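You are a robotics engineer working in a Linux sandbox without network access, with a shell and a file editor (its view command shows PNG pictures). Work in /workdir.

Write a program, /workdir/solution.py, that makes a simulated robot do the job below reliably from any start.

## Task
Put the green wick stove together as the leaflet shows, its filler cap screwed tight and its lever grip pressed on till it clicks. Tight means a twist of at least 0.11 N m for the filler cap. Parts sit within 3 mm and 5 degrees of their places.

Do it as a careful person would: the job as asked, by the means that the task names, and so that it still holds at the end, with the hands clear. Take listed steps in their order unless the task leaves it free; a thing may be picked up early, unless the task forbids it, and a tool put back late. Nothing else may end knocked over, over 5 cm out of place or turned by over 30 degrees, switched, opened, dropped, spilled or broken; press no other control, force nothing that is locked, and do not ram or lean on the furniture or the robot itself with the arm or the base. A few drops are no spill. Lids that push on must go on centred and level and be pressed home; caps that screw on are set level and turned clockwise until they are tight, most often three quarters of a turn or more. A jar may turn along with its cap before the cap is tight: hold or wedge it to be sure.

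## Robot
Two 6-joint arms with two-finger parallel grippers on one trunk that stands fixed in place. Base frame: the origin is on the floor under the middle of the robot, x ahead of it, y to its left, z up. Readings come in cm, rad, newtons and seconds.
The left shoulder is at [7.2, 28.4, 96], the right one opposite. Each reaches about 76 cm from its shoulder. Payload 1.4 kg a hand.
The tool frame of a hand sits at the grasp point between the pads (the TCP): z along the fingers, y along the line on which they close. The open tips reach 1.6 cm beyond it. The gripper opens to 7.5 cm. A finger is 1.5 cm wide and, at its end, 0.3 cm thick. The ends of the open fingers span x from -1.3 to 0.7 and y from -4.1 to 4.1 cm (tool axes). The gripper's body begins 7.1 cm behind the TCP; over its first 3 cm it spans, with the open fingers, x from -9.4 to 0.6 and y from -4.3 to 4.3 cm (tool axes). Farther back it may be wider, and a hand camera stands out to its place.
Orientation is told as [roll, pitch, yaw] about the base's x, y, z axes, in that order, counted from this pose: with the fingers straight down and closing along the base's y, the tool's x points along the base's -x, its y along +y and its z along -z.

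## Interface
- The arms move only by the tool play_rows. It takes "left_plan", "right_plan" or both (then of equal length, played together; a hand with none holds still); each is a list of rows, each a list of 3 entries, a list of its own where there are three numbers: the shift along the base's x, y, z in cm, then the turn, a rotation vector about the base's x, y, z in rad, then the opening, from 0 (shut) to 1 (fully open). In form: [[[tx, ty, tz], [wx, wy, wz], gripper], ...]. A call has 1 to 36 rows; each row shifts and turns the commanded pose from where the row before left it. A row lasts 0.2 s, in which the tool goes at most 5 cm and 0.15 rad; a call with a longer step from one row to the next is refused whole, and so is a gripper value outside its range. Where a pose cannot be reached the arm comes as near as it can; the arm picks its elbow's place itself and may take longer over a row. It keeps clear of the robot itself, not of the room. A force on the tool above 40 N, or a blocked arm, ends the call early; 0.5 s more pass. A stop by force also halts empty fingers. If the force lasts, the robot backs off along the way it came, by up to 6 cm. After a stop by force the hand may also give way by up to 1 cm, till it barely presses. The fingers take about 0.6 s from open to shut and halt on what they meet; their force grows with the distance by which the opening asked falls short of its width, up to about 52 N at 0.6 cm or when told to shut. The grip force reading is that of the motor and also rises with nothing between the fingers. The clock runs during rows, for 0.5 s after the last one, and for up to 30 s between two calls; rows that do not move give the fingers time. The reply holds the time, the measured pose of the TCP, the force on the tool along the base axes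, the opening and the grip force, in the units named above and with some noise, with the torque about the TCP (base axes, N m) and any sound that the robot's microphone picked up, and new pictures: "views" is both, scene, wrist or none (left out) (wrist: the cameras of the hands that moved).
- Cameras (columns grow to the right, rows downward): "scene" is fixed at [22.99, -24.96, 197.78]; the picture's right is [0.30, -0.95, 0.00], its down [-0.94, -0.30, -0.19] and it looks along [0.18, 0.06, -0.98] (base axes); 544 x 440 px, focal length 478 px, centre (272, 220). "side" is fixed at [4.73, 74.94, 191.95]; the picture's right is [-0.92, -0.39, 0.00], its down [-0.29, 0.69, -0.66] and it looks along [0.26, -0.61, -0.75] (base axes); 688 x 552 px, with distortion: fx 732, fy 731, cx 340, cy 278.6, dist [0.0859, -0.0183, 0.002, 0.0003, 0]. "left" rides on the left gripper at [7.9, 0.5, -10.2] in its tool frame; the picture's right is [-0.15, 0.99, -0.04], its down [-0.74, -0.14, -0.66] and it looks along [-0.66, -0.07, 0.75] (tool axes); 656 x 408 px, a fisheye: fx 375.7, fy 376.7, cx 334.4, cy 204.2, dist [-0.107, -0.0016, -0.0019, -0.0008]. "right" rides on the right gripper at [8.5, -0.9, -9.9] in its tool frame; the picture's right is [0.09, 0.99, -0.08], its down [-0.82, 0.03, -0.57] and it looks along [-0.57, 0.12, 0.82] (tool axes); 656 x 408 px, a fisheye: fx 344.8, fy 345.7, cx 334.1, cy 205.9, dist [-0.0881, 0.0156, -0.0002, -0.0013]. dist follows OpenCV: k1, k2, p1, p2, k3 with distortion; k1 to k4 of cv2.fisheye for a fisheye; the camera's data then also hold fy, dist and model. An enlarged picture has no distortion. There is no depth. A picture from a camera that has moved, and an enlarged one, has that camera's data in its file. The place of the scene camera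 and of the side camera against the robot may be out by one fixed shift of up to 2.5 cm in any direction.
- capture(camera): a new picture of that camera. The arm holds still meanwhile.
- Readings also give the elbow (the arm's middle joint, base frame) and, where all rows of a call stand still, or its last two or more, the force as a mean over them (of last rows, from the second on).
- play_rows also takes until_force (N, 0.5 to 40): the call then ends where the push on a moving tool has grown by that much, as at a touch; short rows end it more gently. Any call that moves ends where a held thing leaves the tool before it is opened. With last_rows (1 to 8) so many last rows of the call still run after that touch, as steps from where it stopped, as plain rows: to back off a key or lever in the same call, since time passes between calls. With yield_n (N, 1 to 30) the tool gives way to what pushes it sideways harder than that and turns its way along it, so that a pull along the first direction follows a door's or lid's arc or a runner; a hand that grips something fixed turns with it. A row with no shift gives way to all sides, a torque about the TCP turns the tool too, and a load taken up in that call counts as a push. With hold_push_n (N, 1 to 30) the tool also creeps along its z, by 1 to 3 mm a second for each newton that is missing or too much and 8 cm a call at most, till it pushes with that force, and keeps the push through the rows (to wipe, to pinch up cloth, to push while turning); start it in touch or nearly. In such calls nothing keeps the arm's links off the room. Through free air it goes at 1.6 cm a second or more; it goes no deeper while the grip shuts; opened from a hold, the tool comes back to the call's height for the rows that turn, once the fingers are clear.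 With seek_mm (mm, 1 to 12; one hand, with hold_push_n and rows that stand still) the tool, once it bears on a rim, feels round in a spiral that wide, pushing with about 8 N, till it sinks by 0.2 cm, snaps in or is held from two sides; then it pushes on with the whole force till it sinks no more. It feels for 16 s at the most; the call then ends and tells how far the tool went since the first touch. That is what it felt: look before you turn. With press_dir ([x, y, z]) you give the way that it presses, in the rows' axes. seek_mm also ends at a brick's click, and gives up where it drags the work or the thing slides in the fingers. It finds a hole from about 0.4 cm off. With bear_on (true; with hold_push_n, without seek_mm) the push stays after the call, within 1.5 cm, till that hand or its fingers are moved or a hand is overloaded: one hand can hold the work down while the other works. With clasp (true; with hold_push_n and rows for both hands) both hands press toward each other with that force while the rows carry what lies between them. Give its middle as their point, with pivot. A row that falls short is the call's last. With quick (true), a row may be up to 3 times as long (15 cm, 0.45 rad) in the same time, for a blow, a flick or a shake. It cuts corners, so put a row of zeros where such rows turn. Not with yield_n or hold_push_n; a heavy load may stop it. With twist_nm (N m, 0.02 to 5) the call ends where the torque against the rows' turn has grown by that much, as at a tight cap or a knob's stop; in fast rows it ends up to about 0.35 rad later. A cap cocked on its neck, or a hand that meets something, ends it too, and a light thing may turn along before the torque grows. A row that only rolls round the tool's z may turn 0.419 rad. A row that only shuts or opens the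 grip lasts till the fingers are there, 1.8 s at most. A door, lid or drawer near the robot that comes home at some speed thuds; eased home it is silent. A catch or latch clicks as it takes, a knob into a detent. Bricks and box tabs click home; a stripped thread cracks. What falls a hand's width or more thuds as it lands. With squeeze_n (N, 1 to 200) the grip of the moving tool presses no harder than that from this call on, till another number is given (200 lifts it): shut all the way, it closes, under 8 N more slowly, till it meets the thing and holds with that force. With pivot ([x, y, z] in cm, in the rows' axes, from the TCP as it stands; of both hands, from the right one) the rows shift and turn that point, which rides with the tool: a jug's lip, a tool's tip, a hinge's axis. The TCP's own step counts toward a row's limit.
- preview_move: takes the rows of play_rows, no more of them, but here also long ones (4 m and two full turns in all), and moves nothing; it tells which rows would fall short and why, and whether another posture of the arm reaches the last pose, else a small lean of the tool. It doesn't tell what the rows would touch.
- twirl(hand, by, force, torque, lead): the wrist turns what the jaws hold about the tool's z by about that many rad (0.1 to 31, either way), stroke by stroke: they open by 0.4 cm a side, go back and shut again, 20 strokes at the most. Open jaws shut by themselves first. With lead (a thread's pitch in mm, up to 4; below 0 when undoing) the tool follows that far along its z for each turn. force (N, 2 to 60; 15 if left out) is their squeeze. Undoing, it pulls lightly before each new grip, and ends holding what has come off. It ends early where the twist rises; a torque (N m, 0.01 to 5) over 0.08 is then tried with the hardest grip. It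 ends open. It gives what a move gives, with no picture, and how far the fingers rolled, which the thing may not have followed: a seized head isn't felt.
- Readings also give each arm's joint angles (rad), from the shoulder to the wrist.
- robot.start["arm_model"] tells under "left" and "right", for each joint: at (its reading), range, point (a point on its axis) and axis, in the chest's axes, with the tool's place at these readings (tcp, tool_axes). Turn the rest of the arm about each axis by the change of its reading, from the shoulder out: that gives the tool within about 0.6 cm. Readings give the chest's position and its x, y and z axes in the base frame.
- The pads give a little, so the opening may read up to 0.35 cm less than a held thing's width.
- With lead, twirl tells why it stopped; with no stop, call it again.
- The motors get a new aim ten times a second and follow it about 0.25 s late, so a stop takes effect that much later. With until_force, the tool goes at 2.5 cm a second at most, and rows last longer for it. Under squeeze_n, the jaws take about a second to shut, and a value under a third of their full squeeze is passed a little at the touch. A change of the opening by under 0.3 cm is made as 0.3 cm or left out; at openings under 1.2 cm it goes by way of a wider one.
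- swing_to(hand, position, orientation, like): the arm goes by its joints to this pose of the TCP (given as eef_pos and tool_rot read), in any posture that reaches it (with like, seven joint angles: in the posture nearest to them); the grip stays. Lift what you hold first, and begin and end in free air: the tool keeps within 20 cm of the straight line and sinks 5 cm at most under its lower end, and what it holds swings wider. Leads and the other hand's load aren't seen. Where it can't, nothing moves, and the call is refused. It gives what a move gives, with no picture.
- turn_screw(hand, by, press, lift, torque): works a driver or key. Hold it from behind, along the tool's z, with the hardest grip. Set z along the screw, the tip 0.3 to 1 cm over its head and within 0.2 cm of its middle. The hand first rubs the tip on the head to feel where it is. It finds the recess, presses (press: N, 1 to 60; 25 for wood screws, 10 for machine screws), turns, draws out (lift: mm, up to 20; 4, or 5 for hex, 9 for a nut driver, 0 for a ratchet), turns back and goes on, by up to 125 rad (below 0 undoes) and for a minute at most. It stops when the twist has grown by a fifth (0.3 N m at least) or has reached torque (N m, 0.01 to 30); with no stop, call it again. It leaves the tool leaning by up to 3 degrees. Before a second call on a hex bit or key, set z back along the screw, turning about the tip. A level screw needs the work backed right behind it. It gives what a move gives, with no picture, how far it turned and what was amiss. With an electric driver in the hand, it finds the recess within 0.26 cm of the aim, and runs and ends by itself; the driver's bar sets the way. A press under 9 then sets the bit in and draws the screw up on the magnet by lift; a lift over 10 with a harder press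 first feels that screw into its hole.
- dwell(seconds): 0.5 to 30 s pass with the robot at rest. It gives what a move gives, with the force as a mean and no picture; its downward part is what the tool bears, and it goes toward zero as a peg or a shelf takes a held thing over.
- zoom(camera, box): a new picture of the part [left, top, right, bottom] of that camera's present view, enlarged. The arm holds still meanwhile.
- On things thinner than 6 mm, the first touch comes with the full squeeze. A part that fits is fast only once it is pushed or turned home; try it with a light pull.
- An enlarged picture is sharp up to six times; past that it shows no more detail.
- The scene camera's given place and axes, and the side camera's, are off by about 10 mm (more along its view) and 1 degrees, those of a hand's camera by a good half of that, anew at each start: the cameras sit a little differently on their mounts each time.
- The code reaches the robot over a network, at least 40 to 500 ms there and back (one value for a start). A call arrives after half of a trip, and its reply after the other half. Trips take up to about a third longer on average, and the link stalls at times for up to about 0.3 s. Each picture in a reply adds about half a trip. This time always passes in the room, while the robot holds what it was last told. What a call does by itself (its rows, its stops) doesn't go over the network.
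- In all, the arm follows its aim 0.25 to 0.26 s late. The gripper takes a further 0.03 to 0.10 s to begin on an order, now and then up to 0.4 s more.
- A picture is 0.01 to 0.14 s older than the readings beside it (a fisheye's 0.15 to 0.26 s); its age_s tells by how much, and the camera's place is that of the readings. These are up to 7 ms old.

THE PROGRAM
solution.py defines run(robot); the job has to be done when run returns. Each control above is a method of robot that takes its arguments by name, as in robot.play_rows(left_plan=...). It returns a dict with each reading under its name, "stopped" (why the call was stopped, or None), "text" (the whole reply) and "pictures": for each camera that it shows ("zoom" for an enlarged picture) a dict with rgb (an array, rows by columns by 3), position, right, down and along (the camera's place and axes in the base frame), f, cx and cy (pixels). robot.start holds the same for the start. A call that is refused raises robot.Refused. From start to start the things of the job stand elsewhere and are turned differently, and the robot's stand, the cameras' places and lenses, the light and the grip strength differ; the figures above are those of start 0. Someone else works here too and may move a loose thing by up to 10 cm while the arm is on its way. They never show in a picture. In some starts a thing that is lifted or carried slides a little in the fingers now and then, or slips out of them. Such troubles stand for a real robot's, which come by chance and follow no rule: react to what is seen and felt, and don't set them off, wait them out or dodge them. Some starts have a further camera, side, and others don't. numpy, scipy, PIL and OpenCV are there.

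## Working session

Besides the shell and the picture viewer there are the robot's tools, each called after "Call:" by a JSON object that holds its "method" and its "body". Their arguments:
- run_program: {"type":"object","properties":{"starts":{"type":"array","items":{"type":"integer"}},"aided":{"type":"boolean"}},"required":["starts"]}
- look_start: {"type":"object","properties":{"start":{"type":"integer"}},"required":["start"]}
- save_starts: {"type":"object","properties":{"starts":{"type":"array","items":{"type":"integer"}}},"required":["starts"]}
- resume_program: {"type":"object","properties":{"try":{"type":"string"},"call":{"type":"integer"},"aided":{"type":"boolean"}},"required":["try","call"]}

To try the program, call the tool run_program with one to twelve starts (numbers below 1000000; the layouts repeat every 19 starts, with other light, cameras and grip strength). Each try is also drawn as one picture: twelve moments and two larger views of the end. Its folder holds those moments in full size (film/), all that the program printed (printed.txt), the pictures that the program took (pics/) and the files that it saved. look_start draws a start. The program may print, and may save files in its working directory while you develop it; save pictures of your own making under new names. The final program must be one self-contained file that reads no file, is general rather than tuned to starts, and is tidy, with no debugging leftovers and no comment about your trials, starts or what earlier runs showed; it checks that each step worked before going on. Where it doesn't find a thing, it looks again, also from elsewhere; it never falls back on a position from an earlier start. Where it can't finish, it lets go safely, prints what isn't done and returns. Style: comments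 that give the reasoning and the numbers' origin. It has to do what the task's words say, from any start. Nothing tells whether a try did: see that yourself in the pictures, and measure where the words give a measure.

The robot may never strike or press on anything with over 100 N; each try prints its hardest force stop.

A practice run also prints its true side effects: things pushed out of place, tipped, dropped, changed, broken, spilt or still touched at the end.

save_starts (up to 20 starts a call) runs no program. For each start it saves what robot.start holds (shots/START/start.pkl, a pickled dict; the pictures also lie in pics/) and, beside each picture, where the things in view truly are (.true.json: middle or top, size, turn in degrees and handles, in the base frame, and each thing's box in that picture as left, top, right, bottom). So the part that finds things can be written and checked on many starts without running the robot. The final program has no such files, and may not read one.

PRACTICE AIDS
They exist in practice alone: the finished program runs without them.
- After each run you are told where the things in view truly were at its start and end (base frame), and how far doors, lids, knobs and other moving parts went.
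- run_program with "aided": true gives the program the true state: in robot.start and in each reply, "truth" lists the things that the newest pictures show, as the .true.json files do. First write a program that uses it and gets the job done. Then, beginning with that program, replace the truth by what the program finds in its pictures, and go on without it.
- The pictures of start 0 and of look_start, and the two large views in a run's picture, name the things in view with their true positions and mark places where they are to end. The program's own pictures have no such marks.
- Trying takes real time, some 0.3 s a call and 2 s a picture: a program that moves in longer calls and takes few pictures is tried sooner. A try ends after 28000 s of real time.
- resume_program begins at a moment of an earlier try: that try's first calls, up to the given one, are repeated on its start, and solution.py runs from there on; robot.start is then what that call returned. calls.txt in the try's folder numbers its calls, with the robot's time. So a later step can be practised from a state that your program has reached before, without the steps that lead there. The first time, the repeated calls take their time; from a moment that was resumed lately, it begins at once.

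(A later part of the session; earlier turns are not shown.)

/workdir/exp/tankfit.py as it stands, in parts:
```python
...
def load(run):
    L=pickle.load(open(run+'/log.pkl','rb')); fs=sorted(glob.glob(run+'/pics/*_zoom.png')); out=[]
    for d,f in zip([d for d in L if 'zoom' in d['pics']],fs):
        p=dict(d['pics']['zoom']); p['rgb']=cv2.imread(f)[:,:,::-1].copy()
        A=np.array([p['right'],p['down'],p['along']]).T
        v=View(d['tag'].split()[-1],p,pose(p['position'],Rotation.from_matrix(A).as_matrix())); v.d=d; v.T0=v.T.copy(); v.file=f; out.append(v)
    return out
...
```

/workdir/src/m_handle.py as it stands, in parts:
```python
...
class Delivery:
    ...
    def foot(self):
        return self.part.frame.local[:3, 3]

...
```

```bash
cd /workdir; cat src/m_handle.py
```

```text
from l_plan import *

# ---------------------------------------------------------------------------
# Taking a part and setting it down
# ---------------------------------------------------------------------------

HANGING = spread([0.3, 0.3, 0.7], 0.04)  # what lifting a tight rod may do to its rack
STEERING = np.array([0.4, 0.4, 0.4, 0.02, 0.02, 0.04])  # a step of it that a look still follows


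def misfit(part, T):
    """How far a part is from a pose, as a share of the 3 mm and 5 degrees that the task allows.
    Heights count for less: a part that is down is down, and it's the shapes that are off."""
    aim = part.placed(respun(part.name, T, part.T))
    return max(norm((part.middle - aim.middle) * [1, 1, 0.6]) / 0.3,
               norm(between(aim.T, part.T)[3:]) / (5 * DEG))


def in_hand(arm, size):
    """How a held part may have slid and turned between the pads, which fix it across them."""
    return spread(size * np.array([0.4, 0.1, 0.4]), size * np.array([0.05, 0.12, 0.05]),
                  PINCH - arm.held.frame.local[:3, 3])


def holds(arm):
    """The jaws read up to 5 mm under a part's width, or 3 mm over it. On a sleeve's thin wall,
    which curves along the fingers, they read up to 6 mm over it."""
    return arm.gap > 0.12 and -0.5 < arm.gap - arm.width < (0.6 if arm.width < 0.5 else 0.3)


def reach(arm, tool, hover, back=UP):
    """Aim from so far over the tool's pose, or back from it, and come to it."""
    arm.settle(shifted(tool, hover * back), 0.15, PINCH)
    arm.droop = arm.lead
    arm.slide(shifted(tool, 0.3 * back), 1.0)
    arm.settle(tool, 0.08, PINCH, tries=5)


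def take_hold(arm, part, T):
    """Shut the jaws on a part that is at T."""
    held = inv(arm.T) @ T
    arm.set_gap(0)
    if not holds(arm):
        arm.set_gap(0)  # the gripper is late at times
    if not holds(arm):
        if part.frame.parent not in arm.world.arms:
            arm.world.mislay(part)
        raise Trouble(f"the jaws missed the {part.name}")
    arm.held = part
    part.frame.put(arm, arm.T @ held, NO_SLACK)
    part.frame.loosen(spread([0.08, 0.15, 0.08], 0.03, PINCH - held[:3, 3]))


def trace_rack(world, arm, rack):
    """See how a rack hangs on the rod in the hand, or where it has come down."""
    flat = upright([*rack.T[:2, 3], world.level], yaw_of(rack.T))
    if not (world.look({rack: HANGING, arm.held: in_hand(arm, 0.5)})[0]
            and extent(rack)[:, 2].min() > world.level - 0.4):
        rack.frame.put(world.table, flat, ON_TABLE)
        if not world.look({rack: ON_TABLE})[0]:
            raise Trouble(f"it can't be seen whether the {arm.held.name} comes out of its rack")


def steady(world, arm, rack, aim):
    """The tool's next pose for a hanging rack, which drifts and sags: a little toward where it
    stood, the rod upright, its lowest corner some mm up, but no part of it high enough to fall."""
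    step = between(rack.T, respun(rack.name, rack.home, rack.T))
    step[3:5] = np.cross(arm.held.T[:3, 2], UP)[:2]
    step = np.clip(step / 2 / STEERING, -1, 1) * STEERING
    corners = extent(rack)[::2, 2] - world.level
    step[2] = arm.T[2, 3] - aim[2, 3] + max(min(0.9 - corners.min(), 1.6 - corners.max()), 0)
    turned = nudge(rack.T, step) @ inv(rack.T) @ aim
    return turned if arm.leeway(turned) > 2 * LEEWAY else shifted(aim, step[2] * UP)


def draw_out(world, arm, rack):
    """Lift a rod out of its rack. A post may sit so tight that the rack comes along: then it is
    held just clear of the table, until the rack has slid off it by its own weight."""
    rod, start, stood = arm.held, arm.T, rack.T
    aim = shifted(start, 0.9 * UP)
    try:
        for _ in range(45):  # that takes about 15 minutes
            arm.lift(aim, 1.0)
            trace_rack(world, arm, rack)
            foot = rack.own(rod.T[:3, 3])
            if rack.at(foot * [1, 1, 0])[2] < world.level + 0.35:  # the rack stands
                if foot[2] > 5.7:
                    return
                rise = 5.0 if rod.name == "wick" else 0.9
                aim = shifted(aim, (arm.T[2, 3] - aim[2, 3] + rise) * UP)
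                continue
            if rod.name == "wick" or foot[2] > 5.7:
                break
            rack.home = stood if rack.home is None else rack.home
            aim = steady(world, arm, rack, aim)
            for _ in range(2):
                world.call("dwell", seconds=30)
                rod.frame.loosen(in_hand(arm, 0.2))  # it creeps in the fingers, too
        raise Trouble(f"the {rod.name} doesn't come out of its rack")
    except Trouble:
        if holds(arm) and rack.own(rod.T[:3, 3])[2] < 4.5:
            arm.slide(shifted(arm.T, (start[2, 3] - arm.T[2, 3]) * UP), 0.7)
            let_go(arm, rack.frame, rod.T, 2.5)
        raise


def let_go(arm, base, T, gap):
    part, arm.held = arm.held, None
    part.frame.put(base, T, spread([0.08, 0.08, 0.12], 0.012))
    arm.set_gap(gap)
    return part


def come_down(world, arm, T):
    """Someone may move a thing while the arm is on its way. So it halts over the height of all
    loose things, as far as it reaches, and looks round before it goes down among them."""
    rises = np.arange(0, max(world.level + 13.5 - T[2, 3], 0) + 1)
    poses = shifted(T, rises[:, None] * UP)
    free = room(world, arm, arm.joints(poses), 1.0)
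    fine = (arm.leeway(poses) > LEEWAY) & (free > free[0] - 0.25) | (rises == 0)
    travel(world, arm, poses[fine][-1])
    near = [part for part in world.on(world.table)
            if norm(part.middle - T[:3, 3]) < part.radius + 25]
    for part in displaced(world, near, [arm.side, *world.fixed]):
        world.lose(part)
    if rises[fine][-1] > 1:
        travel(world, arm, T)


def lowest(arm, tool):
    """How far down the open hand reaches at this pose."""
    balls = hand_balls(arm.opening)
    return np.min(apply(tool, balls[:, :3])[:, 2] - balls[:, 3])


def deepened(arm, part, grasp):
    """The stand's band is only 6 mm high, so the tips go right down to its underside."""
    spare = lowest(arm, grasp)
    return shifted(grasp, -spare * UP) if part.name == "stand" and 0 < spare < 0.6 else grasp


def pick(world, move):
    arm, part, source = move.arm, move.part, move.source
    grasp, before, rack = source.grasp(move.index), part.T, world.owner(source.base)
    planned, posture = source.T @ grasp, inv(part.T) @ source.T
    arm.opening, arm.width = source.gaps[move.index[1]], grasps(part)[2][move.index[1]]
    come_down(world, arm, shifted(planned, 4.5 * source.back))
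    slacks = {rack: NUDGED, part: IN_RACK} if rack else {part: NUDGED}
    if world.look(slacks)[0] is False:
        world.lose(rack or part)
    seen = respun(part.name, part.T, before) @ posture
    tool = seen @ deepened(arm, part, grasp)
    if norm(between(planned, tool)[:3]) > 1.2:
        raise Trouble(f"the {part.name} has moved")
    tool = shifted(tool, max(world.level + 0.1 - lowest(arm, tool), 0) * UP)
    reach(arm, tool, 2.8, source.back)
    take_hold(arm, part, seen)
    if rack and rack is not world.tank:
        draw_out(world, arm, rack)
    elif not source.is_fast:
        arm.lift(shifted(arm.T, (source.depth + 2.3) * UP))


def make_room(world, part):
    """Pull the tank away from a part that lies close by it, by its neck or a socket: in all by
    less than the 5 cm that a thing may end out of place."""
    tank = world.tank
    tank.home = tank.T if tank.home is None else tank.home
    knob = max(tank.at([NECK, *SOCKETS + 3 * UP]), key=lambda top: norm(top - part.middle))
    length = 4.2 - norm(between(tank.home, tank.T)[:3])
    way = length * unit((knob - tank.T[:3, 3]) * [1, 1, 0])
    tools = pose(knob - 0.7 * UP, hand_axes(YAWS, TILTS[:, None])).reshape(-1, 4, 4) @ pose(-PINCH)
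    merits = [quality(world, arm, None, tools, 4.5, 3.6, False)
              * (arm.leeway(shifted(tools, 2 * way)) > LEEWAY) for arm in world.arms]
    skin = tank.at(tank.shape.skin(1.5)) + way
    if (length < 0.5 or tank.distance(part.middle[None])[0] > part.radius + 6 or not np.any(merits)
            or clearance(world.things(tank, *world.on(tank.frame)), skin, 0.0, 1.0) < 0.5):
        world.mislay(part)
        raise Trouble(f"no hand can get the {part.name} to a place")
    side, best = divmod(np.argmax(merits), len(tools))
    arm, tool = world.arms[side], tools[best]
    watch(world, world.other(arm), knob + UP, [arm.T, tool, shifted(tool, way)])
    arm.opening, grasp = 3.6, inv(tank.T) @ tool
    come_down(world, arm, shifted(tool, 4.5 * UP))
    if world.look({tank: NUDGED})[0] is False:
        world.lose(tank)
    reach(arm, tank.T @ grasp, 2.8)
    arm.set_gap(0)
    start = arm.T
    for _ in range(14):  # each cm of lead adds a few newtons, till the tank follows
        gone = between(start, arm.T)[:3] @ unit(way)
        if gone < length - 0.3:
            arm.slide(shifted(start, min(gone + 1, length) * unit(way)), 0.5)
    arm.relax()
    tank.frame.put(world.table, shifted(tank.T, between(start, arm.T)[:3] * [1, 1, 0]), NUDGED)
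    arm.set_gap(3.6)
    arm.slide(shifted(arm.T, 4.5 * UP))
    if not world.look({tank: NUDGED})[0]:
        world.lose(tank)


def hand_over(world, part, seat):
    """Pass a ring or stand to the other hand in the air. That is for when the table has no spot
    to change the grasp at, or when it lies upside down: a finger through it can't turn it over."""
    source = present_place(world, part)
    move = Move(world, source, source, source.serves)
    if move.value <= 0:
        return make_room(world, part)
    giver, taker = move.arm, world.other(move.arm)
    park(world, taker)
    if not giver.held:
        pick(world, move)
    ways = meetings(world, giver, Place(world, part, world.tank.frame, seat))
    merit, offer, grasp = max(ways, key=lambda way: way[0], default=(0, None, None))
    if merit <= 0:
        raise Trouble(f"the {part.name} can't be handed over")
    travel(world, giver, offer)
    taker.opening, taker.width = source.gaps[0], grasps(part)[2][0]
    for distance in (10, 4.5):
        travel(world, taker, part.T @ shifted(grasp, distance * UP))
        if not world.look({part: in_hand(giver, 2)})[0]:
            raise Trouble(f"it can't be seen how the {part.name} sits in the hand")
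    reach(taker, part.T @ deepened(taker, part, grasp), 2.8, part.T[:3, 2])
    take_hold(taker, part, part.T)
    giver.held = None
    giver.set_gap(source.gaps[0])
    away = -np.sign(giver.T[:, 2] @ part.T[:, 2]) * part.T[:3, 2]
    giver.slide(shifted(giver.T, 3 * away))
    taker.slide(shifted(taker.T, -3 * away))
    park(world, giver)


def lay_down(world, arm):
    """Let a part down on a free spot just as it is held, even if it then falls over."""
    part, foot, load = arm.held, arm.linkage.foot[:3, 3], load_balls(arm)
    for lean, spot in itertools.product((0, 0.3, -0.3, -0.6), free_spots(world, part, 30)):
        turn = about(2, bearing(spot - foot)) @ about(1, -lean) @ about(2, -arm.q[0])
        T = pose(spot, turn) @ shifted(arm.T, -part.middle)
        T = shifted(T, (world.level + 0.3 - np.min(apply(T, load[:, :3])[:, 2] - load[:, 3])) * UP)
        poses = shifted(T, np.outer([4, 0], UP))
        if arm.leeway(poses).min() > LEEWAY and room(world, arm, arm.joints(poses), 1).min() > 0.1:
            travel(world, arm, poses[0])
            arm.slide(T, 0.7)
            world.mislay(let_go(arm, world.table, part.T, min(arm.gap + 1.5, FULL_GAP)))
            return arm.slide(poses[0])
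    raise Trouble(f"there is no place for the {part.name}")


class Delivery:
    """Bringing a held part down on a place."""

    def __init__(self, world, move):
        self.world, self.move = world, move
        self.arm, self.part, self.target = move.arm, move.part, move.target
        self.base, self.index = world.owner(move.target.base), (move.index[0], *AS_HELD)
        self.grasp, self.aside = None, np.zeros(3)

    def tool(self, height):
        """The tool's pose that has the part so high over its place."""
        held, T = self.part.frame.local, self.target.T
        T = respun(self.part.name, T, T @ self.grasp @ held)
        return shifted(T, self.aside + height * UP) @ inv(held)

    @property
    def height(self):
        return self.part.T[2, 3] - self.target.T[2, 3]

    @property
    def foot(self):
        return self.part.frame.local[:3, 3]

    def look(self, slack):
        """Look at the part and at what it goes on; whether the part is where it should be."""
        part, base = self.part, self.base
        points = np.r_[extent(part), self.target.T[:3, 3] + circle(6, 8, min(self.target.depth, 9))]
        verdicts = self.world.look({base: NUDGED, part: slack} if base else {part: slack}, points)
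        if base and verdicts[0] is False:
            self.world.lose(base)
        return verdicts[-1] is not False

    def check(self):
        """Look how the part is held now, as it may slide; gives how far that moved the aim."""
        before = self.tool(0)
        if not (self.look(in_hand(self.arm, 1)) or self.look(in_hand(self.arm, 3))):
            raise Trouble(f"it can't be seen how the {self.part.name} sits in the hand")
        return norm(between(before, self.tool(0)) * [1, 1, 1, 4, 4, 4])

    def aim(self):
        """Choose the hand's heading at the place, for the grasp as it truly is."""
        old = self.target
        self.target = Place(self.world, self.part, old.base, old.local, old.drop)
        if self.target.serves[self.index] <= 0:
            raise Trouble(f"the {self.part.name} can't be set down as it is held")
        self.grasp = self.target.grasp(self.index)

    def approach(self):
        for _ in range(4):
            self.aim()
            travel(self.world, self.arm, self.tool(self.target.depth + 2.5))
            if self.check() < 1.0:
                return
        raise Trouble(f"the {self.part.name} keeps sliding in the hand")

    def align(self, height):
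        for _ in range(3):
            self.arm.settle(self.tool(height + 0.8), 0.15, self.foot)
            moved = self.check()
            if moved < 0.3:
                break
        if moved > 0.6:  # something gives way before the hand: don't chase it
            raise Trouble(f"the place for the {self.part.name} doesn't keep still")
        self.arm.settle(self.tool(height + 0.35), 0.05, self.foot)
        self.arm.droop = self.arm.lead

    def sink(self, start, end):
        """Lower the part, the first bit by itself; False if something stops it. Friction makes
        the arm lag by up to 0.6 cm, so twice that much strain means a touch (of some 5 N)."""
        for height in np.linspace(max(start - 0.6, end), end, int((start - end) / 2.5) + 2):
            self.arm.slide(self.tool(height), 0.7)
            while self.height > height + 0.3:
                if self.arm.strain[2] < -1.3:
                    self.arm.relax()
                    return self.part.name in RODS and self.height < 1.3  # then it's the bottom
                self.arm.slide(self.tool(height), 0.7)
        return True

    def lower(self, end):
        """Down to that height, with a look and a fresh aim before each narrow passage. The two
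        big sleeves have theirs on the burner plate."""
        gates = [self.target.depth] + [0.8] * int(self.target.depth > 9.5 * self.part.scale)
        for gate, stop in zip(gates, [gate + 1.0 for gate in gates[1:]] + [end]):
            for turn in range(5):
                self.aside = polar(0.15 * (turn > 1), 2.1 * turn)  # feel round if it doesn't go in
                self.align(gate)
                if self.sink(gate, stop):
                    break
            else:
                raise Trouble(f"the {self.part.name} doesn't go in")

    def fit(self):
        """Bring the part home and see that it is there before it is let go."""
        end = self.target.drop + (0.3 if self.part.name == "wick" else 0.1)
        for turn in range(3):
            self.lower(end)
            self.arm.settle(self.tool(end), 0.06, self.foot, tries=3)
            self.check()
            if misfit(self.part, shifted(self.target.T, end * UP)) < 0.7 + 0.3 * turn:
                return
            self.arm.slide(self.tool(self.target.depth + 0.8))
        raise Trouble(f"the {self.part.name} doesn't sit right")

    def release(self, height=0.0):
        part, target = self.part, self.target
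        rest = shifted(respun(part.name, target.T, part.T), height * UP)
        rest[:2, 3] = part.T[:2, 3]
        let_go(self.arm, target.base, rest, target.gaps[-1])
        self.arm.slide(shifted(self.arm.T, 4.5 * target.back))
        if not self.look(play(part)):
            self.world.lose(part)

    def run(self):
        self.approach()
        self.fit()
        self.release()


class Raking(Delivery):
    def run(self):
        self.approach()
        self.lower(0.4)
        for self.target in self.move.way:
            self.aim()
            self.arm.slide(self.tool(0.4), 0.7)
            self.arm.settle(self.tool(0.4), 0.2, self.foot)
        catch, back = self.move.catch, unit(between(self.target.T, self.move.target.T)[:3])
        shift = self.target.T[:3, 3] + (self.part.bore - 1) * back - catch.middle
        catch.frame.put(self.world.table, shifted(catch.T, shift * [1, 1, 0]), ON_TABLE)
        self.arm.lift(self.tool(3.0))


class Fastening(Delivery):
    """What gets fast on the tank is never lifted once it is on, or the tank would come along."""

    @property
    def is_on(self):
        return norm(self.part.T[:3, 3] - self.target.T[:3, 3]) < self.target.depth + 0.5

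    def run(self):
        try:
            if self.is_on:
                self.aim()
            else:
                self.approach()
                self.lower(self.START)
            self.fasten()
        finally:
            if self.arm.held and self.is_on:
                self.arm.relax()
                self.release(max(self.height, 0))


class Pressing(Fastening):
    START = 0.5  # the grip slides down its pin freely until it is 3 mm from home

    def fasten(self):
        arm, sounds = self.arm, self.world.sounds
        # The pin is outside the tank's foot. A push that leans inward doesn't tip the tank.
        way = -UP - 0.1 * self.base.T[:3, 0]
        for force in range(3, 36, 3):  # push fits take up to about 25 N
            with contextlib.suppress(Trouble):  # the robot may take the push for a blocked arm
                arm.bear(self.tool(self.height), force * way, self.foot, rest=2)
            clicked = any("snap" in sound or "click" in sound for sound in sounds)
            if clicked:
                break
        for share in (0.6, 0.3):
            arm.bear(self.tool(self.height), share * force * way, self.foot)
        if not clicked:
            raise Trouble("the grip doesn't click")
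        print(f"The grip has clicked at {force} N.")


class Screwing(Fastening):
    """The cap takes nearly three turns. The neck is mostly too far for a hand that points
    straight down, so the tilted hand is led round it, stroke by stroke."""

    START = 1.0  # on the neck's rim
    TIGHT = 0.22  # N m over the free run: twice what is asked, and 7 times the reading's noise
    PUSH = 4.0  # N: makes the thread catch, and keeps the tank from turning along

    def headings(self, heading, step):
        """The headings that the hand can go through from this one on, that way round."""
        free = self.target.free[self.index[:3]]
        onward = (heading + step * np.arange(1, 20)) % len(YAWS)
        return list(itertools.takewhile(lambda next_: free[next_] > 0.6 * free.max(), onward))

    def regrip(self, heading):
        """Let go, swing back and take hold again, at the height that the cap has come to."""
        arm, cap, target = self.arm, self.part, self.target
        arm.relax()
        rest = shifted(target.T, max(self.height, 0) * UP)
        let_go(arm, target.base, rest, target.gaps[-1])
        back = [heading] + self.headings(heading, 1)
        arm.follow(arm.joints(shifted(rest, 1.5 * UP) @ target.grasps[-1, 0, back]), 4.0)
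        if not self.look(spread([0.15, 0.15, 0.3], 0.04)):
            self.world.lose(cap)
        self.grasp = target.grasps[-1, 0, back[-1]]
        reach(arm, shifted(target.T, self.height * UP) @ self.grasp, 1.5)
        take_hold(arm, cap, cap.T)
        return back[-1]

    def fasten(self):
        arm, heading, twists = self.arm, self.target.heading(self.index), []
        while len(twists) < 6 * len(YAWS):
            stroke = self.headings(heading, -1)
            for heading in stroke or [heading]:
                self.grasp = self.target.grasps[-1, 0, heading]
                arm.bear(self.tool(self.height), -self.PUSH * UP, self.foot)
                twists.append(arm.moment[2])
                latest = twists[-6:] - np.clip(np.median(twists), -0.1, 0.1)  # less the friction
                if np.sum(latest > self.TIGHT) >= 2 and self.height < 0.35:
                    print(f"The cap is tight at {latest.max():.2f} N m.")
                    return
            heading = self.regrip(heading)
        raise Trouble("the cap doesn't get tight")
```

```bash
cd /workdir; cat src/n_job.py; cat dev/harness.py; cat tools/ev.sh tools/sum.sh tools/dev.py
```

```text
from m_handle import *

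# ---------------------------------------------------------------------------
# The job
# ---------------------------------------------------------------------------

STEPS = ("grip", "cap", "wick", "narrow sleeve", "spreader", "wide sleeve", "shield", "post",
         "ring", "stand")  # as the leaflet numbers them
PATIENCE = 8  # mishaps with one part, after which it is given up
MISHAPS = (Trouble, ValueError, IndexError, cv2.error)  # a fit may break down on a useless picture


def carry(world, move):
    arm, part, source, target = move.arm, move.part, move.source, move.target
    kind = Raking if move.way else Delivery
    kind = {"grip": Pressing, "cap": Screwing}[part.name] if target.is_fast else kind
    grasp = target.grasp(move.index)
    strokes = target.grasps[move.index[1:3]][target.free[move.index[:3]] * (kind is Screwing) > 0]
    busy = [arm.T, source.T @ source.grasp(move.index), *target.T @ strokes[::2],
            shifted(target.T @ grasp, target.depth * UP)]
    load = [*apply(inv(grasp), part.shape.middle * part.scale), part.radius]
    watch(world, world.other(arm), target.T[:3, 3] + (target.depth + 2) * UP, busy, load)
    if not arm.held:
        pick(world, move)
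    kind(world, move).run()
    if move.catch:
        set_aside(world, arm)
        world.mislay(move.catch)


def open_seats(world, name):
    """The farthest first, so that the hand needn't reach over what is already in."""
    taken = [part.seat for part in world.named(name) if part.seat is not None]
    free = [seat for seat in seats(name, world.scale)
            if all(norm(seat[:2, 3] - other[:2, 3]) > 1 for other in taken)]
    return sorted(free, key=lambda seat: -(world.tank.T @ seat)[0, 3])


def set_aside(world, arm):
    source = present_place(world, arm.held)
    move = best_move(Move(world, source, stop, stop.serves) for stop in stopovers(world, arm.held))
    if move and world.mishaps < PATIENCE / 2:
        carry(world, move)
    else:
        lay_down(world, arm)


def advance(world, name):
    """Make one move toward having all parts of that name in place."""
    for arm in world.arms:
        if arm.held and (arm.held.name != name or world.mishaps >= PATIENCE / 2):
            set_aside(world, arm)
    take_stock(world)
    astray = [rod for rack in world.missing for rod in world.on(rack.frame)]
    loose = sorted((part for part in world.named(name) if part.seat is None and part not in astray),
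                   key=lambda part: part.T[0, 3])
    if not loose:
        raise Trouble(f"the {name} is nowhere to be seen")
    begun = [part for part in loose if part.frame.parent in (*world.arms, world.tank.frame)]
    free = open_seats(world, name)
    if begun and begun[0].frame.parent is world.tank.frame:  # it didn't sit well: once more
        free.sort(key=lambda seat: norm(seat[:3, 3] - begun[0].frame.local[:3, 3]))
    move = next_move(world, begun[:1] or loose, free[0])
    if move:
        carry(world, move)
    elif name in HOOPS:
        hand_over(world, loose[0], free[0])
    elif begun and begun[0].frame.parent in world.arms:
        set_aside(world, begun[0].frame.parent)
    else:
        make_room(world, loose[0])
    if move and move.target.is_seat:
        move.part.seat = move.target.local
        inspect(world, move.part)
        world.mishaps = 0
    else:
        world.mishaps += 0.5  # so that detours can't go on for ever


def inspect(world, part):
    """A part that lies loose in its seat is taken up again if it isn't well within the limits."""
    if part.name not in FASTENED and misfit(part, world.tank.T @ part.seat) > 0.75:
        part.seat = None
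        raise Trouble(f"the {part.name} doesn't sit well")


def get_clear(world):
    """After a mishap: find out what the hands hold, and take them up and away."""
    for arm in world.arms:
        if arm.held and not holds(arm):
            part, arm.held = arm.held, None
            with contextlib.suppress(Trouble):
                world.lose(part)
        with contextlib.suppress(Trouble):
            arm.relax()
            if not arm.held and arm.opening == 0:
                arm.set_gap(min(arm.gap + 1, FULL_GAP))
            back_off(world, arm)
    for arm in sorted(world.arms, key=lambda arm: -arm.outward * arm.T[1, 3]) * 2:
        if not arm.held:  # a part stays over the table
            park(world, arm)


def assemble(world):
    for name in STEPS:
        while open_seats(world, name):
            try:
                advance(world, name)
            except MISHAPS as trouble:
                print(f"{name}: {trouble}")
                world.mishaps += 1
                get_clear(world)
            if world.mishaps >= PATIENCE:
                raise Trouble(f"the {name} can't be put in")


def run(robot):
    world = World(robot)
    try:
        survey(world)
        assemble(world)
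        worst = max(misfit(part, world.tank.T @ part.seat) for part in world.on(world.tank.frame))
        print(f"The stove is put together, with no part off by over {worst:.0%} of the limits.")
    except MISHAPS as trouble:
        undone = [name for name in STEPS if not world.tank or open_seats(world, name)]
        print(f"Stopped: {trouble}. Not done: {', '.join(undone)}.")
        for arm in world.arms:
            if arm.held:
                with contextlib.suppress(Trouble):
                    lay_down(world, arm)
    get_clear(world)
"""Dev wrapper: logs calls and sightings of the program in src/ without touching it."""
import sys,time,pickle,os,json,glob,importlib,traceback,re
sys.path[:0]=['/workdir/src','/workdir/tools','/workdir/dev']
import numpy as np, cv2
np.set_printoptions(precision=2,suppress=True,linewidth=220)
S=dict(n=0,f=None,k=0,truth={},t=0,t0=time.time())
def log(*a):
    if S['f'] is None: S['f']=open('log.txt','w',buffering=1)
    print('%d'%S['n'],*a,file=S['f'])
class Spy:
    def __init__(s,robot): s.r=robot; s.start=robot.start; s.Refused=robot.Refused
    def __getattr__(s,k):
        if k.startswith('__') or k=='r': raise AttributeError(k)
        def f(**kw):
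            try: r=getattr(s.r,k)(**kw)
            except s.Refused as e: S['n']+=1; log('REFUSED',k,e); raise
            S['n']+=1; S['t']=r.get('time_s',S['t'])
            if r.get('truth'): S['truth']=r['truth']
            extra=[l for l in r['text'].split('\n') if l.strip() and not re.match(r'(time_s|left_|right_|chest |left joints|right joints|stops so far)',l)] if 'time_s' in r else []
            if extra or r.get('stopped'): log('TEXT',k,r.get('stopped'),' | '.join(extra)[:400])
            if 'out of reach' in r['text']: log('  AT',*[(r[a+'_eef_pos'],r[a+'_tool_rot'],r[a+'_joint angles'] if a+'_joint angles' in r else '') for a in('left','right')],[v[:14] for v in kw.values()] if 0 else '')
            return r
        return f
def draw(v,ols):
    im=v.rgb[:,:,::-1].copy()
    for o in ols:
        if not len(o): continue
        px=v.project(o.thing.at(o.own)); ok=o.search(2.)[1]>.33
        for p,k in zip(px,ok): cv2.circle(im,tuple(np.round(p*8).astype(int)),7,(255,255,0) if k else (255,0,255),-1,cv2.LINE_AA,3)
    return im[::-1,::-1] if v.name in('left','right') else im
def patch(M):
    W=M.World; sight,match,settle=W.sight,W.match,M.Arm.settle
    def match2(s,*a,**k): S['fit']=match(s,*a,**k); return S['fit']
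    def sight2(s,view,part,*a,**k):
        S['fit']=None; L0=part.frame.local; g0=part.frame.guess; C=view and s.cameras[view.name].T
        r=sight(s,view,part,*a,**k); f=S['fit']; S['k']+=1
        if f and f.count:
            log(' see#%d'%S['k'],view.name,part.name,r,'sup %.2f n%d sh%.2f'%(f.support,f.count,f.outline.share),'step',f.step[:3],f.step[3:6]/M.DEG,'sw %.3f'%f.step[7],'LOOSE' if part.frame.guess is not g0 else '')
            T=view.T; view.T=C; cv2.imwrite('s%04d.jpg'%S['k'],draw(view,[f.outline]),[1,80]); view.T=T
        else: log(' see',view and view.name,part.name,r)
        return r
    locate=W.locate
    def locate2(s,views,part,slack):
        k=S['k']; T=part.T; r=locate(s,views,part,slack)
        if S['k']-k>len(views): e=M.between(T,part.T); log('  VOTE',part.name,r,e[:3],e[3:]/M.DEG,[round(float(s.margin(v,part)+.6),2) for v in views])
        return r
    W.locate=locate2
    def settle2(s,*a,**k):
        n=S['n']; r=settle(s,*a,**k); log(' settle',s.side,'%.3f'%r,'calls',S['n']-n,'F',s.force,'strain',s.strain[:3]); return r
    W.match,W.sight,M.Arm.settle=match2,sight2,settle2
def save(world,tag):
    r=world.robot; world.robot=None; pickle.dump((world,r.start,S['n']+S.get('base',0)),open(f'ck_{tag}.pkl','wb')); world.robot=r
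    log('CHECKPOINT',tag,'sim',S['t'],'real',round(time.time()-S['t0']))
def restore(robot,path):
    world,start,S['base']=pickle.load(open(path,'rb')); robot.start=start; world.robot=robot
    import f_parts
    for p in world.parts: p.shape=f_parts.SHAPES[p.name]
    world.top=f_parts.ConvexHull(np.concatenate([p.at(p.shape.extent)[:,:2] for p in world.parts])).equations if not hasattr(world,'top') else world.top
    for a in world.arms: a.__dict__.pop('strain',0); a.__dict__.setdefault('droop',np.zeros(6)); a.__dict__.setdefault('command',a.as_read(a.q))
    D=world.__dict__
    for k,v in dict(random=np.random.default_rng(0),missing=[],sounds=[],mishaps=0,pulled=False).items(): D.setdefault(k,v)
    if 'tank' not in D: world.tank=world.named('tank')[0]
    for p in world.parts+world.missing: p.__dict__.setdefault('known',True); p.__dict__.setdefault('examined',[]); p.__dict__.setdefault('home',None); p.__dict__.setdefault('searches',0)
    for a in world.arms: a.__dict__.setdefault('width',a.gap+.1); a.shoulder=f_parts.Balls(a.linkage.foot[None,:3,3],np.array([5.5])); a.linkage.limits[2,0]=a.linkage.crook+0.2
    return world
def report(world):
    for p in world.parts: log('  ',p.name,p.middle,'yaw %.0f'%np.degrees(np.arctan2(p.T[1,0],p.T[0,0])))
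    b=world.belief; log('scale %.4f level %.2f'%(world.scale,world.level))
    for a in world.arms: log(a.side,'zeros',b.x[a.zeros]*57.3,'sd',np.sqrt(np.diag(b.P)[a.zeros])*57.3,'cam',b.x[a.camera.slot][:3],'sd',np.sqrt(np.diag(b.P)[a.camera.slot][:3]))

def patch2(M):
    """log the job's steps and keep a checkpoint before each move"""
    import k_survey,m_handle,l_plan,j_route
    carry,inspect,get_clear,spot,survey,advance=M.carry,M.inspect,M.get_clear,k_survey.spot,M.survey,M.advance
    def advance2(w,name): save(w,str(S['n']+S.get('base',0))); advance(w,name)
    def carry2(w,m):
        log('=====',m.part.name,m.arm.side,'q %.2f'%m.value,'pinch',m.index[1],'tilt',round(M.TILTS[m.index[2]]/M.DEG),m.part.T[:3,3],m.target.T[:3,3],'SEAT' if m.target.is_seat else 'stop','cpu',round(time.process_time())); carry(w,m)
    def inspect2(w,p):
        e=M.between(M.respun(p.name,p.seat,p.frame.local),p.frame.local); log('RESULT',p.name,'%.2f'%M.misfit(p,w.tank.T@p.seat),e[:3],e[3:]/M.DEG); inspect(w,p)
    def get_clear2(w):
        if sys.exc_info()[0]: log('TROUBLE',sys.exc_info()[1],'@',' '.join('%s:%d'%(f.name,f.lineno) for f in traceback.extract_tb(sys.exc_info()[2])[3:]),'gaps',[a.gap for a in w.arms]); save(w,'t%d'%(S['n']+S.get('base',0)))
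        get_clear(w)
    ex=k_survey.examine
    def ex2(w,p,b,T): r=ex(w,p,b,T); log('EXAMINE',p.name,'%.2f'%r[0],r[2][:3,3],'z',r[2][:3,2]); return r
    k_survey.examine=ex2
    def spot2(w,v,p,*a): r=spot(w,v,p,*a); log('SPOT',v.name,p.name,'%.2f'%r[0],r[1][:3,3],'up %.1f'%r[1][2,2]); return r
    def survey2(w): survey(w); report(w); log('rods',sorted(round(float(p.like_post),2) for p in w.named('wick','post'))); save(w,'survey')
    M.carry,M.inspect,M.get_clear,k_survey.spot,M.survey,M.advance=carry2,inspect2,get_clear2,spot2,survey2,advance2
    to=M.hand_over
    def to2(w,p,s): log('===== HAND OVER',p.name,p.T[:3,3]); to(w,p,s); log('HANDED',p.name,p.T[:3,3],p.T[:3,2])
    M.hand_over=to2
    D=M.Delivery; check,sink,bear,hold=D.check,D.sink,M.Arm.bear,m_handle.take_hold
    def check2(s): r=check(s); log('  check %.2f h %.2f gap %.2f'%(r,s.height,s.arm.gap)); return r
    def sink2(s,*a): r=sink(s,*a); log('  sink',r if r else 'BLOCKED','h %.2f'%s.height,s.arm.force); return r
    def bear2(s,T,F,p,**k): bear(s,T,F,p,**k); log('  bear %.0f z %.2f'%(F[2],s.T[2,3]),s.force,'Mz',s.moment[2])
    def hold2(a,p,*k): hold(a,p,*k); log('  hold',p.name,a.gap)
    D.check,D.sink,M.Arm.bear,m_handle.take_hold=check2,sink2,bear2,hold2
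def full(robot,ck=None,steps=None,trial=None,before=None):
    import n_job as M
    patch(M); patch2(M); robot=Spy(robot)
    if steps: M.STEPS=steps
    if ck:
        w=restore(robot,'/workdir/runs/'+ck); M.World=lambda r: w; M.survey=before or (lambda w: None)
    if trial:
        import trials; sv=M.survey
        def sv2(w): sv(w); getattr(trials,trial[0])(w,*trial[1:])
        M.survey=sv2
    try: M.run(robot)
    except Exception: log('CRASH',traceback.format_exc()); print('CRASH')
    log('END sim',S['t'],'real',round(time.time()-S['t0']),'cpu',round(time.process_time()))
def old_view(w,run,call):
    """the zoom picture of that call as a View, with its arm put where it was"""
    from PIL import Image; import n_job as M
    z=[int(l.split()[0]) for l in open(run+'/calls.txt') if l.split()[-1]=='zoom']
    fs=sorted(glob.glob(run+'/pics/*_zoom.png'),key=lambda f:int(os.path.basename(f).split('_')[0])); f=fs[z.index(call)-len(z)]
    d=json.load(open(f[:-3]+'json')); d['rgb']=np.array(Image.open(f).convert('RGB')); C=M.camera_pose(d)
    def cost(n):
        c=w.cameras[n]
        return M.norm(C[:3,3]-(c.T if c.parent is None else c.parent.foot.T)[:3,3])
    name=min(w.cameras,key=cost)
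    for l in open(run+'/log.txt'):
        p=l.split()
        if p[0]==str(call) and p[1].startswith('see'): name=p[2]; break
    c=w.cameras[name]
    if c.parent is not None:
        a=c.parent; a.q=a.linkage.inverse(M.inv(a.linkage.foot)@C@M.inv(c.guess)); a.links=a.q+a.linkage.sag(a.q)
    return M.View(name,d,c.T)
#!/bin/bash
# usage: tools/ev.sh run from to [pattern]
awk -v a=$2 -v b=$3 '$1>=a && $1<=b' runs/$1/log.txt | grep -E "${4:-=====|TROUBLE|RESULT|SPOT|EXAM|VOTE|hold|BLOCK|TEXT}" | sed 's/@.*gaps/gaps/; s/  */ /g; s/\[ /[/g; s/ cpu.*//' | cut -c1-150
#!/bin/bash
# usage: tools/sum.sh runs/028_*   : troubles and results
for d in "$@"; do echo "## $d $(grep -E ' END ' $d/log.txt | cut -d' ' -f3-)"; grep -E "TROUBLE|CRASH|TEXT" $d/log.txt | sed 's/carry2:[0-9]* //; s/[a-z_]*2:[0-9]* //g' | uniq -f1 | cut -c1-250; grep RESULT $d/log.txt | sed 's/ sleeve//' | awk '{printf "%s%s ", substr($3,1,2), $4} END {print ""}'; done
import sys
open('/workdir/solution.py','w').write('''import sys,os; sys.path.insert(0,'/workdir/dev')
from harness import *
def run(robot):
    full(robot,*%s.get(int(os.getcwd().split('start')[-1]),()))
'''%(sys.argv[1] if len(sys.argv)>1 else '{}'))
```

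```bash
cd /workdir; tools/ev.sh 048_start123 80 330 | head -70; echo ......; tools/ev.sh 048_start123 2100 2700 | head -70
```

```text
114 ===== shield right q 0.08 pinch 0 tilt 68 [71.2 -26.58 73.29] [74.33 -11.26 73.29] stop
122 VOTE short rack True [0.02 -0. -0. ] [-0.01 0. 0.03] [0.6, 0.99, 0.99, 0.03]
125 VOTE spreader True [0.03 0.01 0. ] [0. 0. -0.] [0.6, 0.95, 0.26]
136 hold shield 0.32
143 VOTE shield True [0.18 0.22 -0.44] [2.12 0.66 -1.82] [0.59, 0.96, 0.94, 0.86]
149 VOTE shield True [-0.06 0.04 0.01] [0.3 -0.24 0.45] [0.55, 0.88, 0.92, 0.78]
176 TROUBLE something is in the right hand's way gaps [7.5, 0.31]
181 ===== shield right q 0.91 pinch 2 tilt -180 [68.21 -27.24 74.87] [72.5 -27. 73.45] stop
187 VOTE shield True [-0.47 0.37 0.43] [0.07 -0.92 3.01] [0.85, 0.89, 0.85, 0.92]
191 TROUBLE something is in the right hand's way gaps [7.5, 0.31]
196 ===== shield right q 0.90 pinch 2 tilt -180 [73.18 -26.76 75.64] [72.5 -27. 73.47] stop
202 VOTE shield True [0.13 -0.01 -0.06] [-0.11 -0.19 -3.4 ] [0.75, 0.79, 0.87, 0.92]
207 TROUBLE something is in the right hand's way gaps [7.5, 0.3]
212 ===== shield right q 0.88 pinch 2 tilt -180 [73. -26.62 75.22] [72.5 -27. 73.43] stop
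218 VOTE shield True [0.06 0.17 0.02] [0.27 -0.23 -0.24] [0.82, 0.8, 0.85, 0.77]
222 TROUBLE something is in the right hand's way gaps [7.5, 0.3]
234 VOTE grip False [0. 0. 0.] [0. 0. 0.] [0.0, 0.0]
245 SPOT scene shield 0.83 [71.18 -24.74 73.45] up 1.0
251 VOTE shield True [-0.03 0.22 0.15] [-0.12 0. 2.62] [0.64, 0.9, 0.71, 0.86]
251 EXAMINE shield 0.72 [71.15 -24.52 73.6 ] z [0. 0. 1.]
264 SPOT scene grip 0.72 [69.88 -22.89 74.18] up 0.1
270 VOTE grip True [0.87 0.85 0.97] [7.84 0.51 -15.68] [0.6, 0.6, 0.6, 0.74]
270 EXAMINE grip 0.14 [71.14 -19.49 75.47] z [-0.41 -0.88 -0.25]
281 SPOT side grip 0.00 [0. 0. 0.] up 1.0
291 SPOT scene grip 0.10 [39.93 -53.94 74.18] up 0.1
300 SPOT side grip 0.00 [0. 0. 0.] up 1.0
302 SPOT left grip 0.00 [0. 0. 0.] up 1.0
304 SPOT left grip 0.00 [0. 0. 0.] up 1.0
307 SPOT right grip 0.00 [0. 0. 0.] up 1.0
309 SPOT right grip 0.00 [0. 0. 0.] up 1.0
312 SPOT left grip 0.00 [0. 0. 0.] up 1.0
315 SPOT left grip 0.19 [40.53 29.75 74.18] up 0.1
317 SPOT left grip 0.00 [0. 0. 0.] up 1.0
321 SPOT left grip 0.00 [0. 0. 0.] up 1.0
324 SPOT left grip 0.32 [41.35 32.28 74.18] up 0.1
326 SPOT left grip 0.00 [0. 0. 0.] up 1.0
329 SPOT right grip 0.00 [0. 0. 0.] up 1.0
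......
2114 VOTE short rack True [0. 0. -0.01] [-0. -0.01 0.01] [0.98, 0.97, 0.6, 0.74]
2151 RESULT post 0.17 [0.05 0.01 -0. ] [0.02 0.01 0. ]
2152 ===== ring right q 0.89 pinch 0 tilt 45 [67.8 -49.83 73.4 ] [56.08 -7.75 90.58] SEAT
2161 VOTE ring False [0.01 0.01 -0.01] [0.02 -0. 0.01] [0.3, 0.68, 0.52, 0.69]
2161 TROUBLE the ring isn't where it was gaps [2.4, 6.1]
2178 SPOT scene ring 0.79 [67.82 -49.83 73.39] up 1.0
2184 VOTE ring True [0.06 -0.01 -0.1 ] [-0.06 0.13 0.05] [0.7, 0.74, 0.8, 0.7]
2184 VOTE ring False [0. 0. 0.] [0. 0. 0.] [0.39, 0.29, 0.5, 0.34]
2184 EXAMINE ring 0.54 [67.88 -49.84 73.29] z [0. 0. 1.]
2184 ===== ring right q 0.82 pinch 0 tilt 45 [67.88 -49.84 73.29] [56.08 -7.75 90.59] SEAT
2197 VOTE ring True [0. -0.01 -0.01] [0.03 -0.03 -0.11] [0.35, 0.84, 0.78, 0.67]
2201 TROUBLE something is in the right hand's way gaps [2.4, 6.1]
2208 ===== ring right q 0.77 pinch 0 tilt 45 [67.88 -49.85 73.28] [56.08 -7.75 90.59] SEAT
2218 VOTE ring False [0.31 0.16 0. ] [-0. -0.02 1.21] [0.31, 0.54, 0.72]
2218 TROUBLE the ring isn't where it was gaps [2.4, 6.1]
2234 SPOT scene ring 0.00 [0. 0. 0.] up 1.0
2243 SPOT side ring 0.00 [0. 0. 0.] up 1.0
2252 SPOT scene ring 0.00 [0. 0. 0.] up 1.0
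2261 SPOT side ring 0.00 [0. 0. 0.] up 1.0
2263 SPOT right ring 0.00 [0. 0. 0.] up 1.0
2267 SPOT right ring 0.67 [68.36 -50.3 73.39] up 1.0
2273 VOTE ring True [-0.19 0.63 -0.01] [0.01 0.03 17.04] [0.67, 0.68, 0.72, 0.7]
2273 VOTE ring False [0. 0. 0.] [0. 0. 0.] [0.34, 0.32, 0.31, 0.55]
2273 EXAMINE ring 0.37 [68.17 -49.66 73.38] z [0. -0. 1.]
2278 SPOT left ring 0.72 [67.95 -49.7 73.39] up 1.0
2284 VOTE ring True [0.22 0.05 -0.01] [-0. 0.05 -0.06] [0.7, 0.66, 0.8, 0.71]
2284 VOTE ring False [0. 0. 0.] [0. 0. 0.] [0.38, 0.34, 0.43, 0.34]
2284 EXAMINE ring 0.48 [68.17 -49.66 73.38] z [0. 0. 1.]
2284 ===== ring right q 0.68 pinch 0 tilt 45 [68.17 -49.66 73.38] [56.08 -7.75 90.59] SEAT
2293 VOTE short rack True [-0. 0. -0.] [-0. -0. -0.] [0.03, 0.96, 0.99, 1.0]
2298 VOTE ring True [-0.02 -0.06 -0.01] [0. -0.01 -0.02] [0.31, 0.67, 0.72, 0.67]
2305 TROUBLE something is in the right hand's way gaps [2.4, 6.1]
2314 VOTE ring True [-0.6 -0.06 -0. ] [-0. -0.01 -0.39] [0.77, 0.72]
2314 ===== ring right q 0.87 pinch 0 tilt 45 [67.55 -49.77 73.37] [56.09 -7.78 90.59] SEAT
2331 VOTE ring True [0. 0. -0.01] [-0. 0. -0.01] [0.35, 0.69, 0.75, 0.68]
2337 TROUBLE something is in the right hand's way gaps [2.4, 6.1]
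2344 ===== ring right q 0.66 pinch 0 tilt 45 [67.59 -49.76 73.33] [56.08 -7.77 90.59] SEAT
2352 VOTE short rack True [-0. 0. -0.] [0. -0. -0.] [0.99, 1.0, 0.48]
2356 VOTE ring False [0. 0. 0.] [0. 0. 0.] [0.29, 0.6, 0.36, 0.36]
2356 TROUBLE the ring isn't where it was gaps [2.4, 6.1]
2372 SPOT scene ring 0.00 [0. 0. 0.] up 1.0
2381 SPOT side ring 0.00 [0. 0. 0.] up 1.0
2390 SPOT scene ring 0.00 [0. 0. 0.] up 1.0
2399 SPOT side ring 0.00 [0. 0. 0.] up 1.0
2401 SPOT right ring 0.00 [0. 0. 0.] up 1.0
2403 SPOT right ring 0.00 [0. 0. 0.] up 1.0
2406 SPOT left ring 0.00 [0. 0. 0.] up 1.0
2408 SPOT left ring 0.00 [0. 0. 0.] up 1.0
2410 SPOT left ring 0.00 [0. 0. 0.] up 1.0
2412 SPOT left ring 0.00 [0. 0. 0.] up 1.0
2414 SPOT left ring 0.00 [0. 0. 0.] up 1.0
2416 SPOT left ring 0.00 [0. 0. 0.] up 1.0
2422 SPOT right ring 0.69 [67.48 -50. 73.39] up 1.0
2428 VOTE ring True [-0.27 0.39 -0.01] [-0.02 0. 1.01] [0.43, 0.8, 0.61, 0.69]
2428 VOTE ring False [0. 0. 0.] [0. 0. 0.] [0.46, 0.28, 0.33, 0.38]
2428 EXAMINE ring 0.05 [67.21 -49.61 73.37] z [0. 0. 1.]
2430 SPOT right ring 0.00 [0. 0. 0.] up 1.0
2433 SPOT right ring 0.65 [67.36 -49.69 73.39] up 1.0
2438 VOTE ring True [-0.15 0.08 -0.01] [-0.04 0.02 20.35] [0.67, 0.76, 0.73, 0.7]
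2438 VOTE ring False [0. 0. 0.] [0. 0. 0.] [0.33, 0.19, 0.43, 0.4]
2438 EXAMINE ring 0.38 [67.2 -49.61 73.37] z [0. 0. 1.]
2440 SPOT right ring 0.00 [0. 0. 0.] up 1.0
2445 SPOT right ring 0.18 [64.75 51.05 73.39] up 1.0
2447 SPOT right ring 0.00 [0. 0. 0.] up 1.0
2449 SPOT right ring 0.00 [0. 0. 0.] up 1.0
2454 SPOT right ring 0.46 [67.71 -50.04 73.39] up 1.0
2455 ===== ring right q 0.92 pinch 0 tilt 45 [67.2 -49.61 73.37] [56.09 -7.77 90.59] SEAT
2468 VOTE ring True [0.04 0.1 0. ] [0.01 0. 0.01] [0.38, 0.6, 0.78, 0.7]
2476 TROUBLE the jaws missed the ring gaps [2.4, 0.0]
2493 SPOT scene ring 0.00 [0. 0. 0.] up 1.0
```

```bash
cd /workdir; cat > dev/x9.py <<'E'
import sys,pickle,glob,re
from harness import *
import n_job as M
run=sys.argv[1]
fs=sorted(glob.glob(run+'/ck_*.pkl'),key=lambda f:int((re.findall(r'ck_t?(\d+)',f) or [0])[0]))
for f in fs[:6]+fs[6::4]:
    w,start,n=pickle.load(open(f,'rb')); b=w.belief
    a=w.arms[1]
    print(n,'R zeros',b.x[a.zeros]*57.3,'sd',np.sqrt(np.diag(b.P)[a.zeros])*57.3,'foot',b.x[a.foot.slot]*[1,1,1,57,57,57],'cam',b.x[a.camera.slot]*[1,1,1,57,57,57],'lvl %.2f sc %.4f'%(w.level,w.scale))
E
cd dev; python x9.py ../runs/048_start123 | sed 's/  */ /g'
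```

```text
81 R zeros [ 0.27 -0.16 0.21 -5.75 0.37 -1.7 ] sd [0.74 0.24 0.33 0.28 0.09 0.51] foot [-1.28 0.76 -0.03 0.07 -0.49 -0.04] cam [-0.71 -0.34 0.63 -0.35 -0.33 -0.06] lvl 73.46 sc 0.9300
81 R zeros [ 0.27 -0.16 0.21 -5.75 0.37 -1.7 ] sd [0.74 0.24 0.33 0.28 0.09 0.51] foot [-1.28 0.76 -0.03 0.07 -0.49 -0.04] cam [-0.71 -0.34 0.63 -0.35 -0.33 -0.06] lvl 73.46 sc 0.9300
113 R zeros [ 0.35 -0.26 0.79 -6.24 0.43 -1.7 ] sd [0.71 0.24 0.26 0.22 0.09 0.5 ] foot [-1.34 0.85 0.27 0.09 -0.39 -0.05] cam [-0.46 -0.33 0.64 -0.28 -0.38 -0.05] lvl 73.29 sc 0.9331
176 R zeros [ 0.53 -0.52 0.78 -6.05 0.42 -1.49] sd [0.7 0.18 0.24 0.2 0.08 0.46] foot [-1.19 0.76 0.17 0.05 -0.28 0. ] cam [-0.54 -0.3 0.6 -0.21 -0.44 -0.08] lvl 73.45 sc 0.9300
181 R zeros [ 0.53 -0.52 0.78 -6.05 0.42 -1.49] sd [0.7 0.18 0.24 0.2 0.08 0.46] foot [-1.19 0.76 0.17 0.05 -0.28 0. ] cam [-0.54 -0.3 0.6 -0.21 -0.44 -0.08] lvl 73.45 sc 0.9300
191 R zeros [ 0.58 -0.53 0.81 -6.04 0.42 -1.42] sd [0.7 0.18 0.23 0.19 0.08 0.46] foot [-1.17 0.74 0.18 0.05 -0.33 0. ] cam [-0.53 -0.28 0.59 -0.2 -0.41 -0.09] lvl 73.47 sc 0.9304
196 R zeros [ 0.58 -0.53 0.81 -6.04 0.42 -1.42] sd [0.7 0.18 0.23 0.19 0.08 0.46] foot [-1.17 0.74 0.18 0.05 -0.33 0. ] cam [-0.53 -0.28 0.59 -0.2 -0.41 -0.09] lvl 73.47 sc 0.9304
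227 R zeros [ 0.61 -0.63 0.78 -6. 0.43 -1.37] sd [0.7 0.18 0.23 0.19 0.08 0.46] foot [-1.16 0.7 0.17 0.03 -0.22 0.01] cam [-0.51 -0.25 0.61 -0.16 -0.48 -0.12] lvl 73.45 sc 0.9306
641 R zeros [ 1.03 -0.78 1.33 -6.36 0.49 -1.36] sd [0.68 0.16 0.2 0.17 0.07 0.42] foot [-0.96 0.47 0.42 0.05 -0.17 0.07] cam [-0.53 -0.14 0.72 -0.06 -0.52 0.06] lvl 73.47 sc 0.9299
1037 R zeros [ 0.82 -0.75 1.04 -6.17 0.47 -1.25] sd [0.66 0.12 0.16 0.15 0.07 0.4 ] foot [-1.23 0.65 0.48 0.02 -0.08 0.02] cam [-0.49 -0.11 0.77 -0.05 -0.56 -0.04] lvl 73.47 sc 0.9310
1301 R zeros [ 0.72 -0.52 1.52 -6.71 0.5 -1.19] sd [0.65 0.08 0.11 0.11 0.06 0.36] foot [-1.21 0.67 0.65 0.01 -0.25 0.08] cam [-0.49 -0.11 0.8 -0.07 -0.54 -0.17] lvl 73.38 sc 0.9311
1539 R zeros [ 0.79 -0.42 1.38 -6.63 0.5 -1.3 ] sd [0.65 0.07 0.1 0.1 0.05 0.34] foot [-1.24 0.58 0.57 0.03 -0.36 0.12] cam [-0.48 -0.08 0.81 -0.02 -0.48 -0. ] lvl 73.33 sc 0.9318
1760 R zeros [ 0.77 -0.44 1.01 -6.22 0.5 -1.26] sd [0.65 0.07 0.09 0.08 0.05 0.33] foot [-1.29 0.56 0.42 0.01 -0.39 0.12] cam [-0.48 -0.09 0.8 -0.05 -0.48 -0.06] lvl 73.36 sc 0.9326
2161 R zeros [ 0.85 -0.42 0.9 -6.04 0.52 -1.48] sd [0.65 0.06 0.07 0.07 0.04 0.3 ] foot [-1.24 0.6 0.42 -0. -0.42 0.07] cam [-0.44 -0.07 0.81 -0.05 -0.53 0.12] lvl 73.39 sc 0.9322
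2218 R zeros [ 0.86 -0.43 0.9 -6.04 0.52 -1.47] sd [0.65 0.06 0.07 0.07 0.04 0.3 ] foot [-1.24 0.6 0.42 -0. -0.42 0.07] cam [-0.44 -0.07 0.8 -0.05 -0.53 0.12] lvl 73.39 sc 0.9322
2337 R zeros [ 0.84 -0.42 0.89 -6.03 0.52 -1.47] sd [0.64 0.06 0.07 0.07 0.04 0.3 ] foot [-1.24 0.59 0.42 -0.01 -0.43 0.07] cam [-0.44 -0.07 0.8 -0.05 -0.53 0.11] lvl 73.39 sc 0.9324
2476 R zeros [ 0.83 -0.37 0.89 -6.05 0.52 -1.47] sd [0.64 0.06 0.07 0.07 0.04 0.3 ] foot [-1.22 0.56 0.43 0.03 -0.46 0.11] cam [-0.44 -0.07 0.8 -0.04 -0.51 0.09] lvl 73.39 sc 0.9324
```

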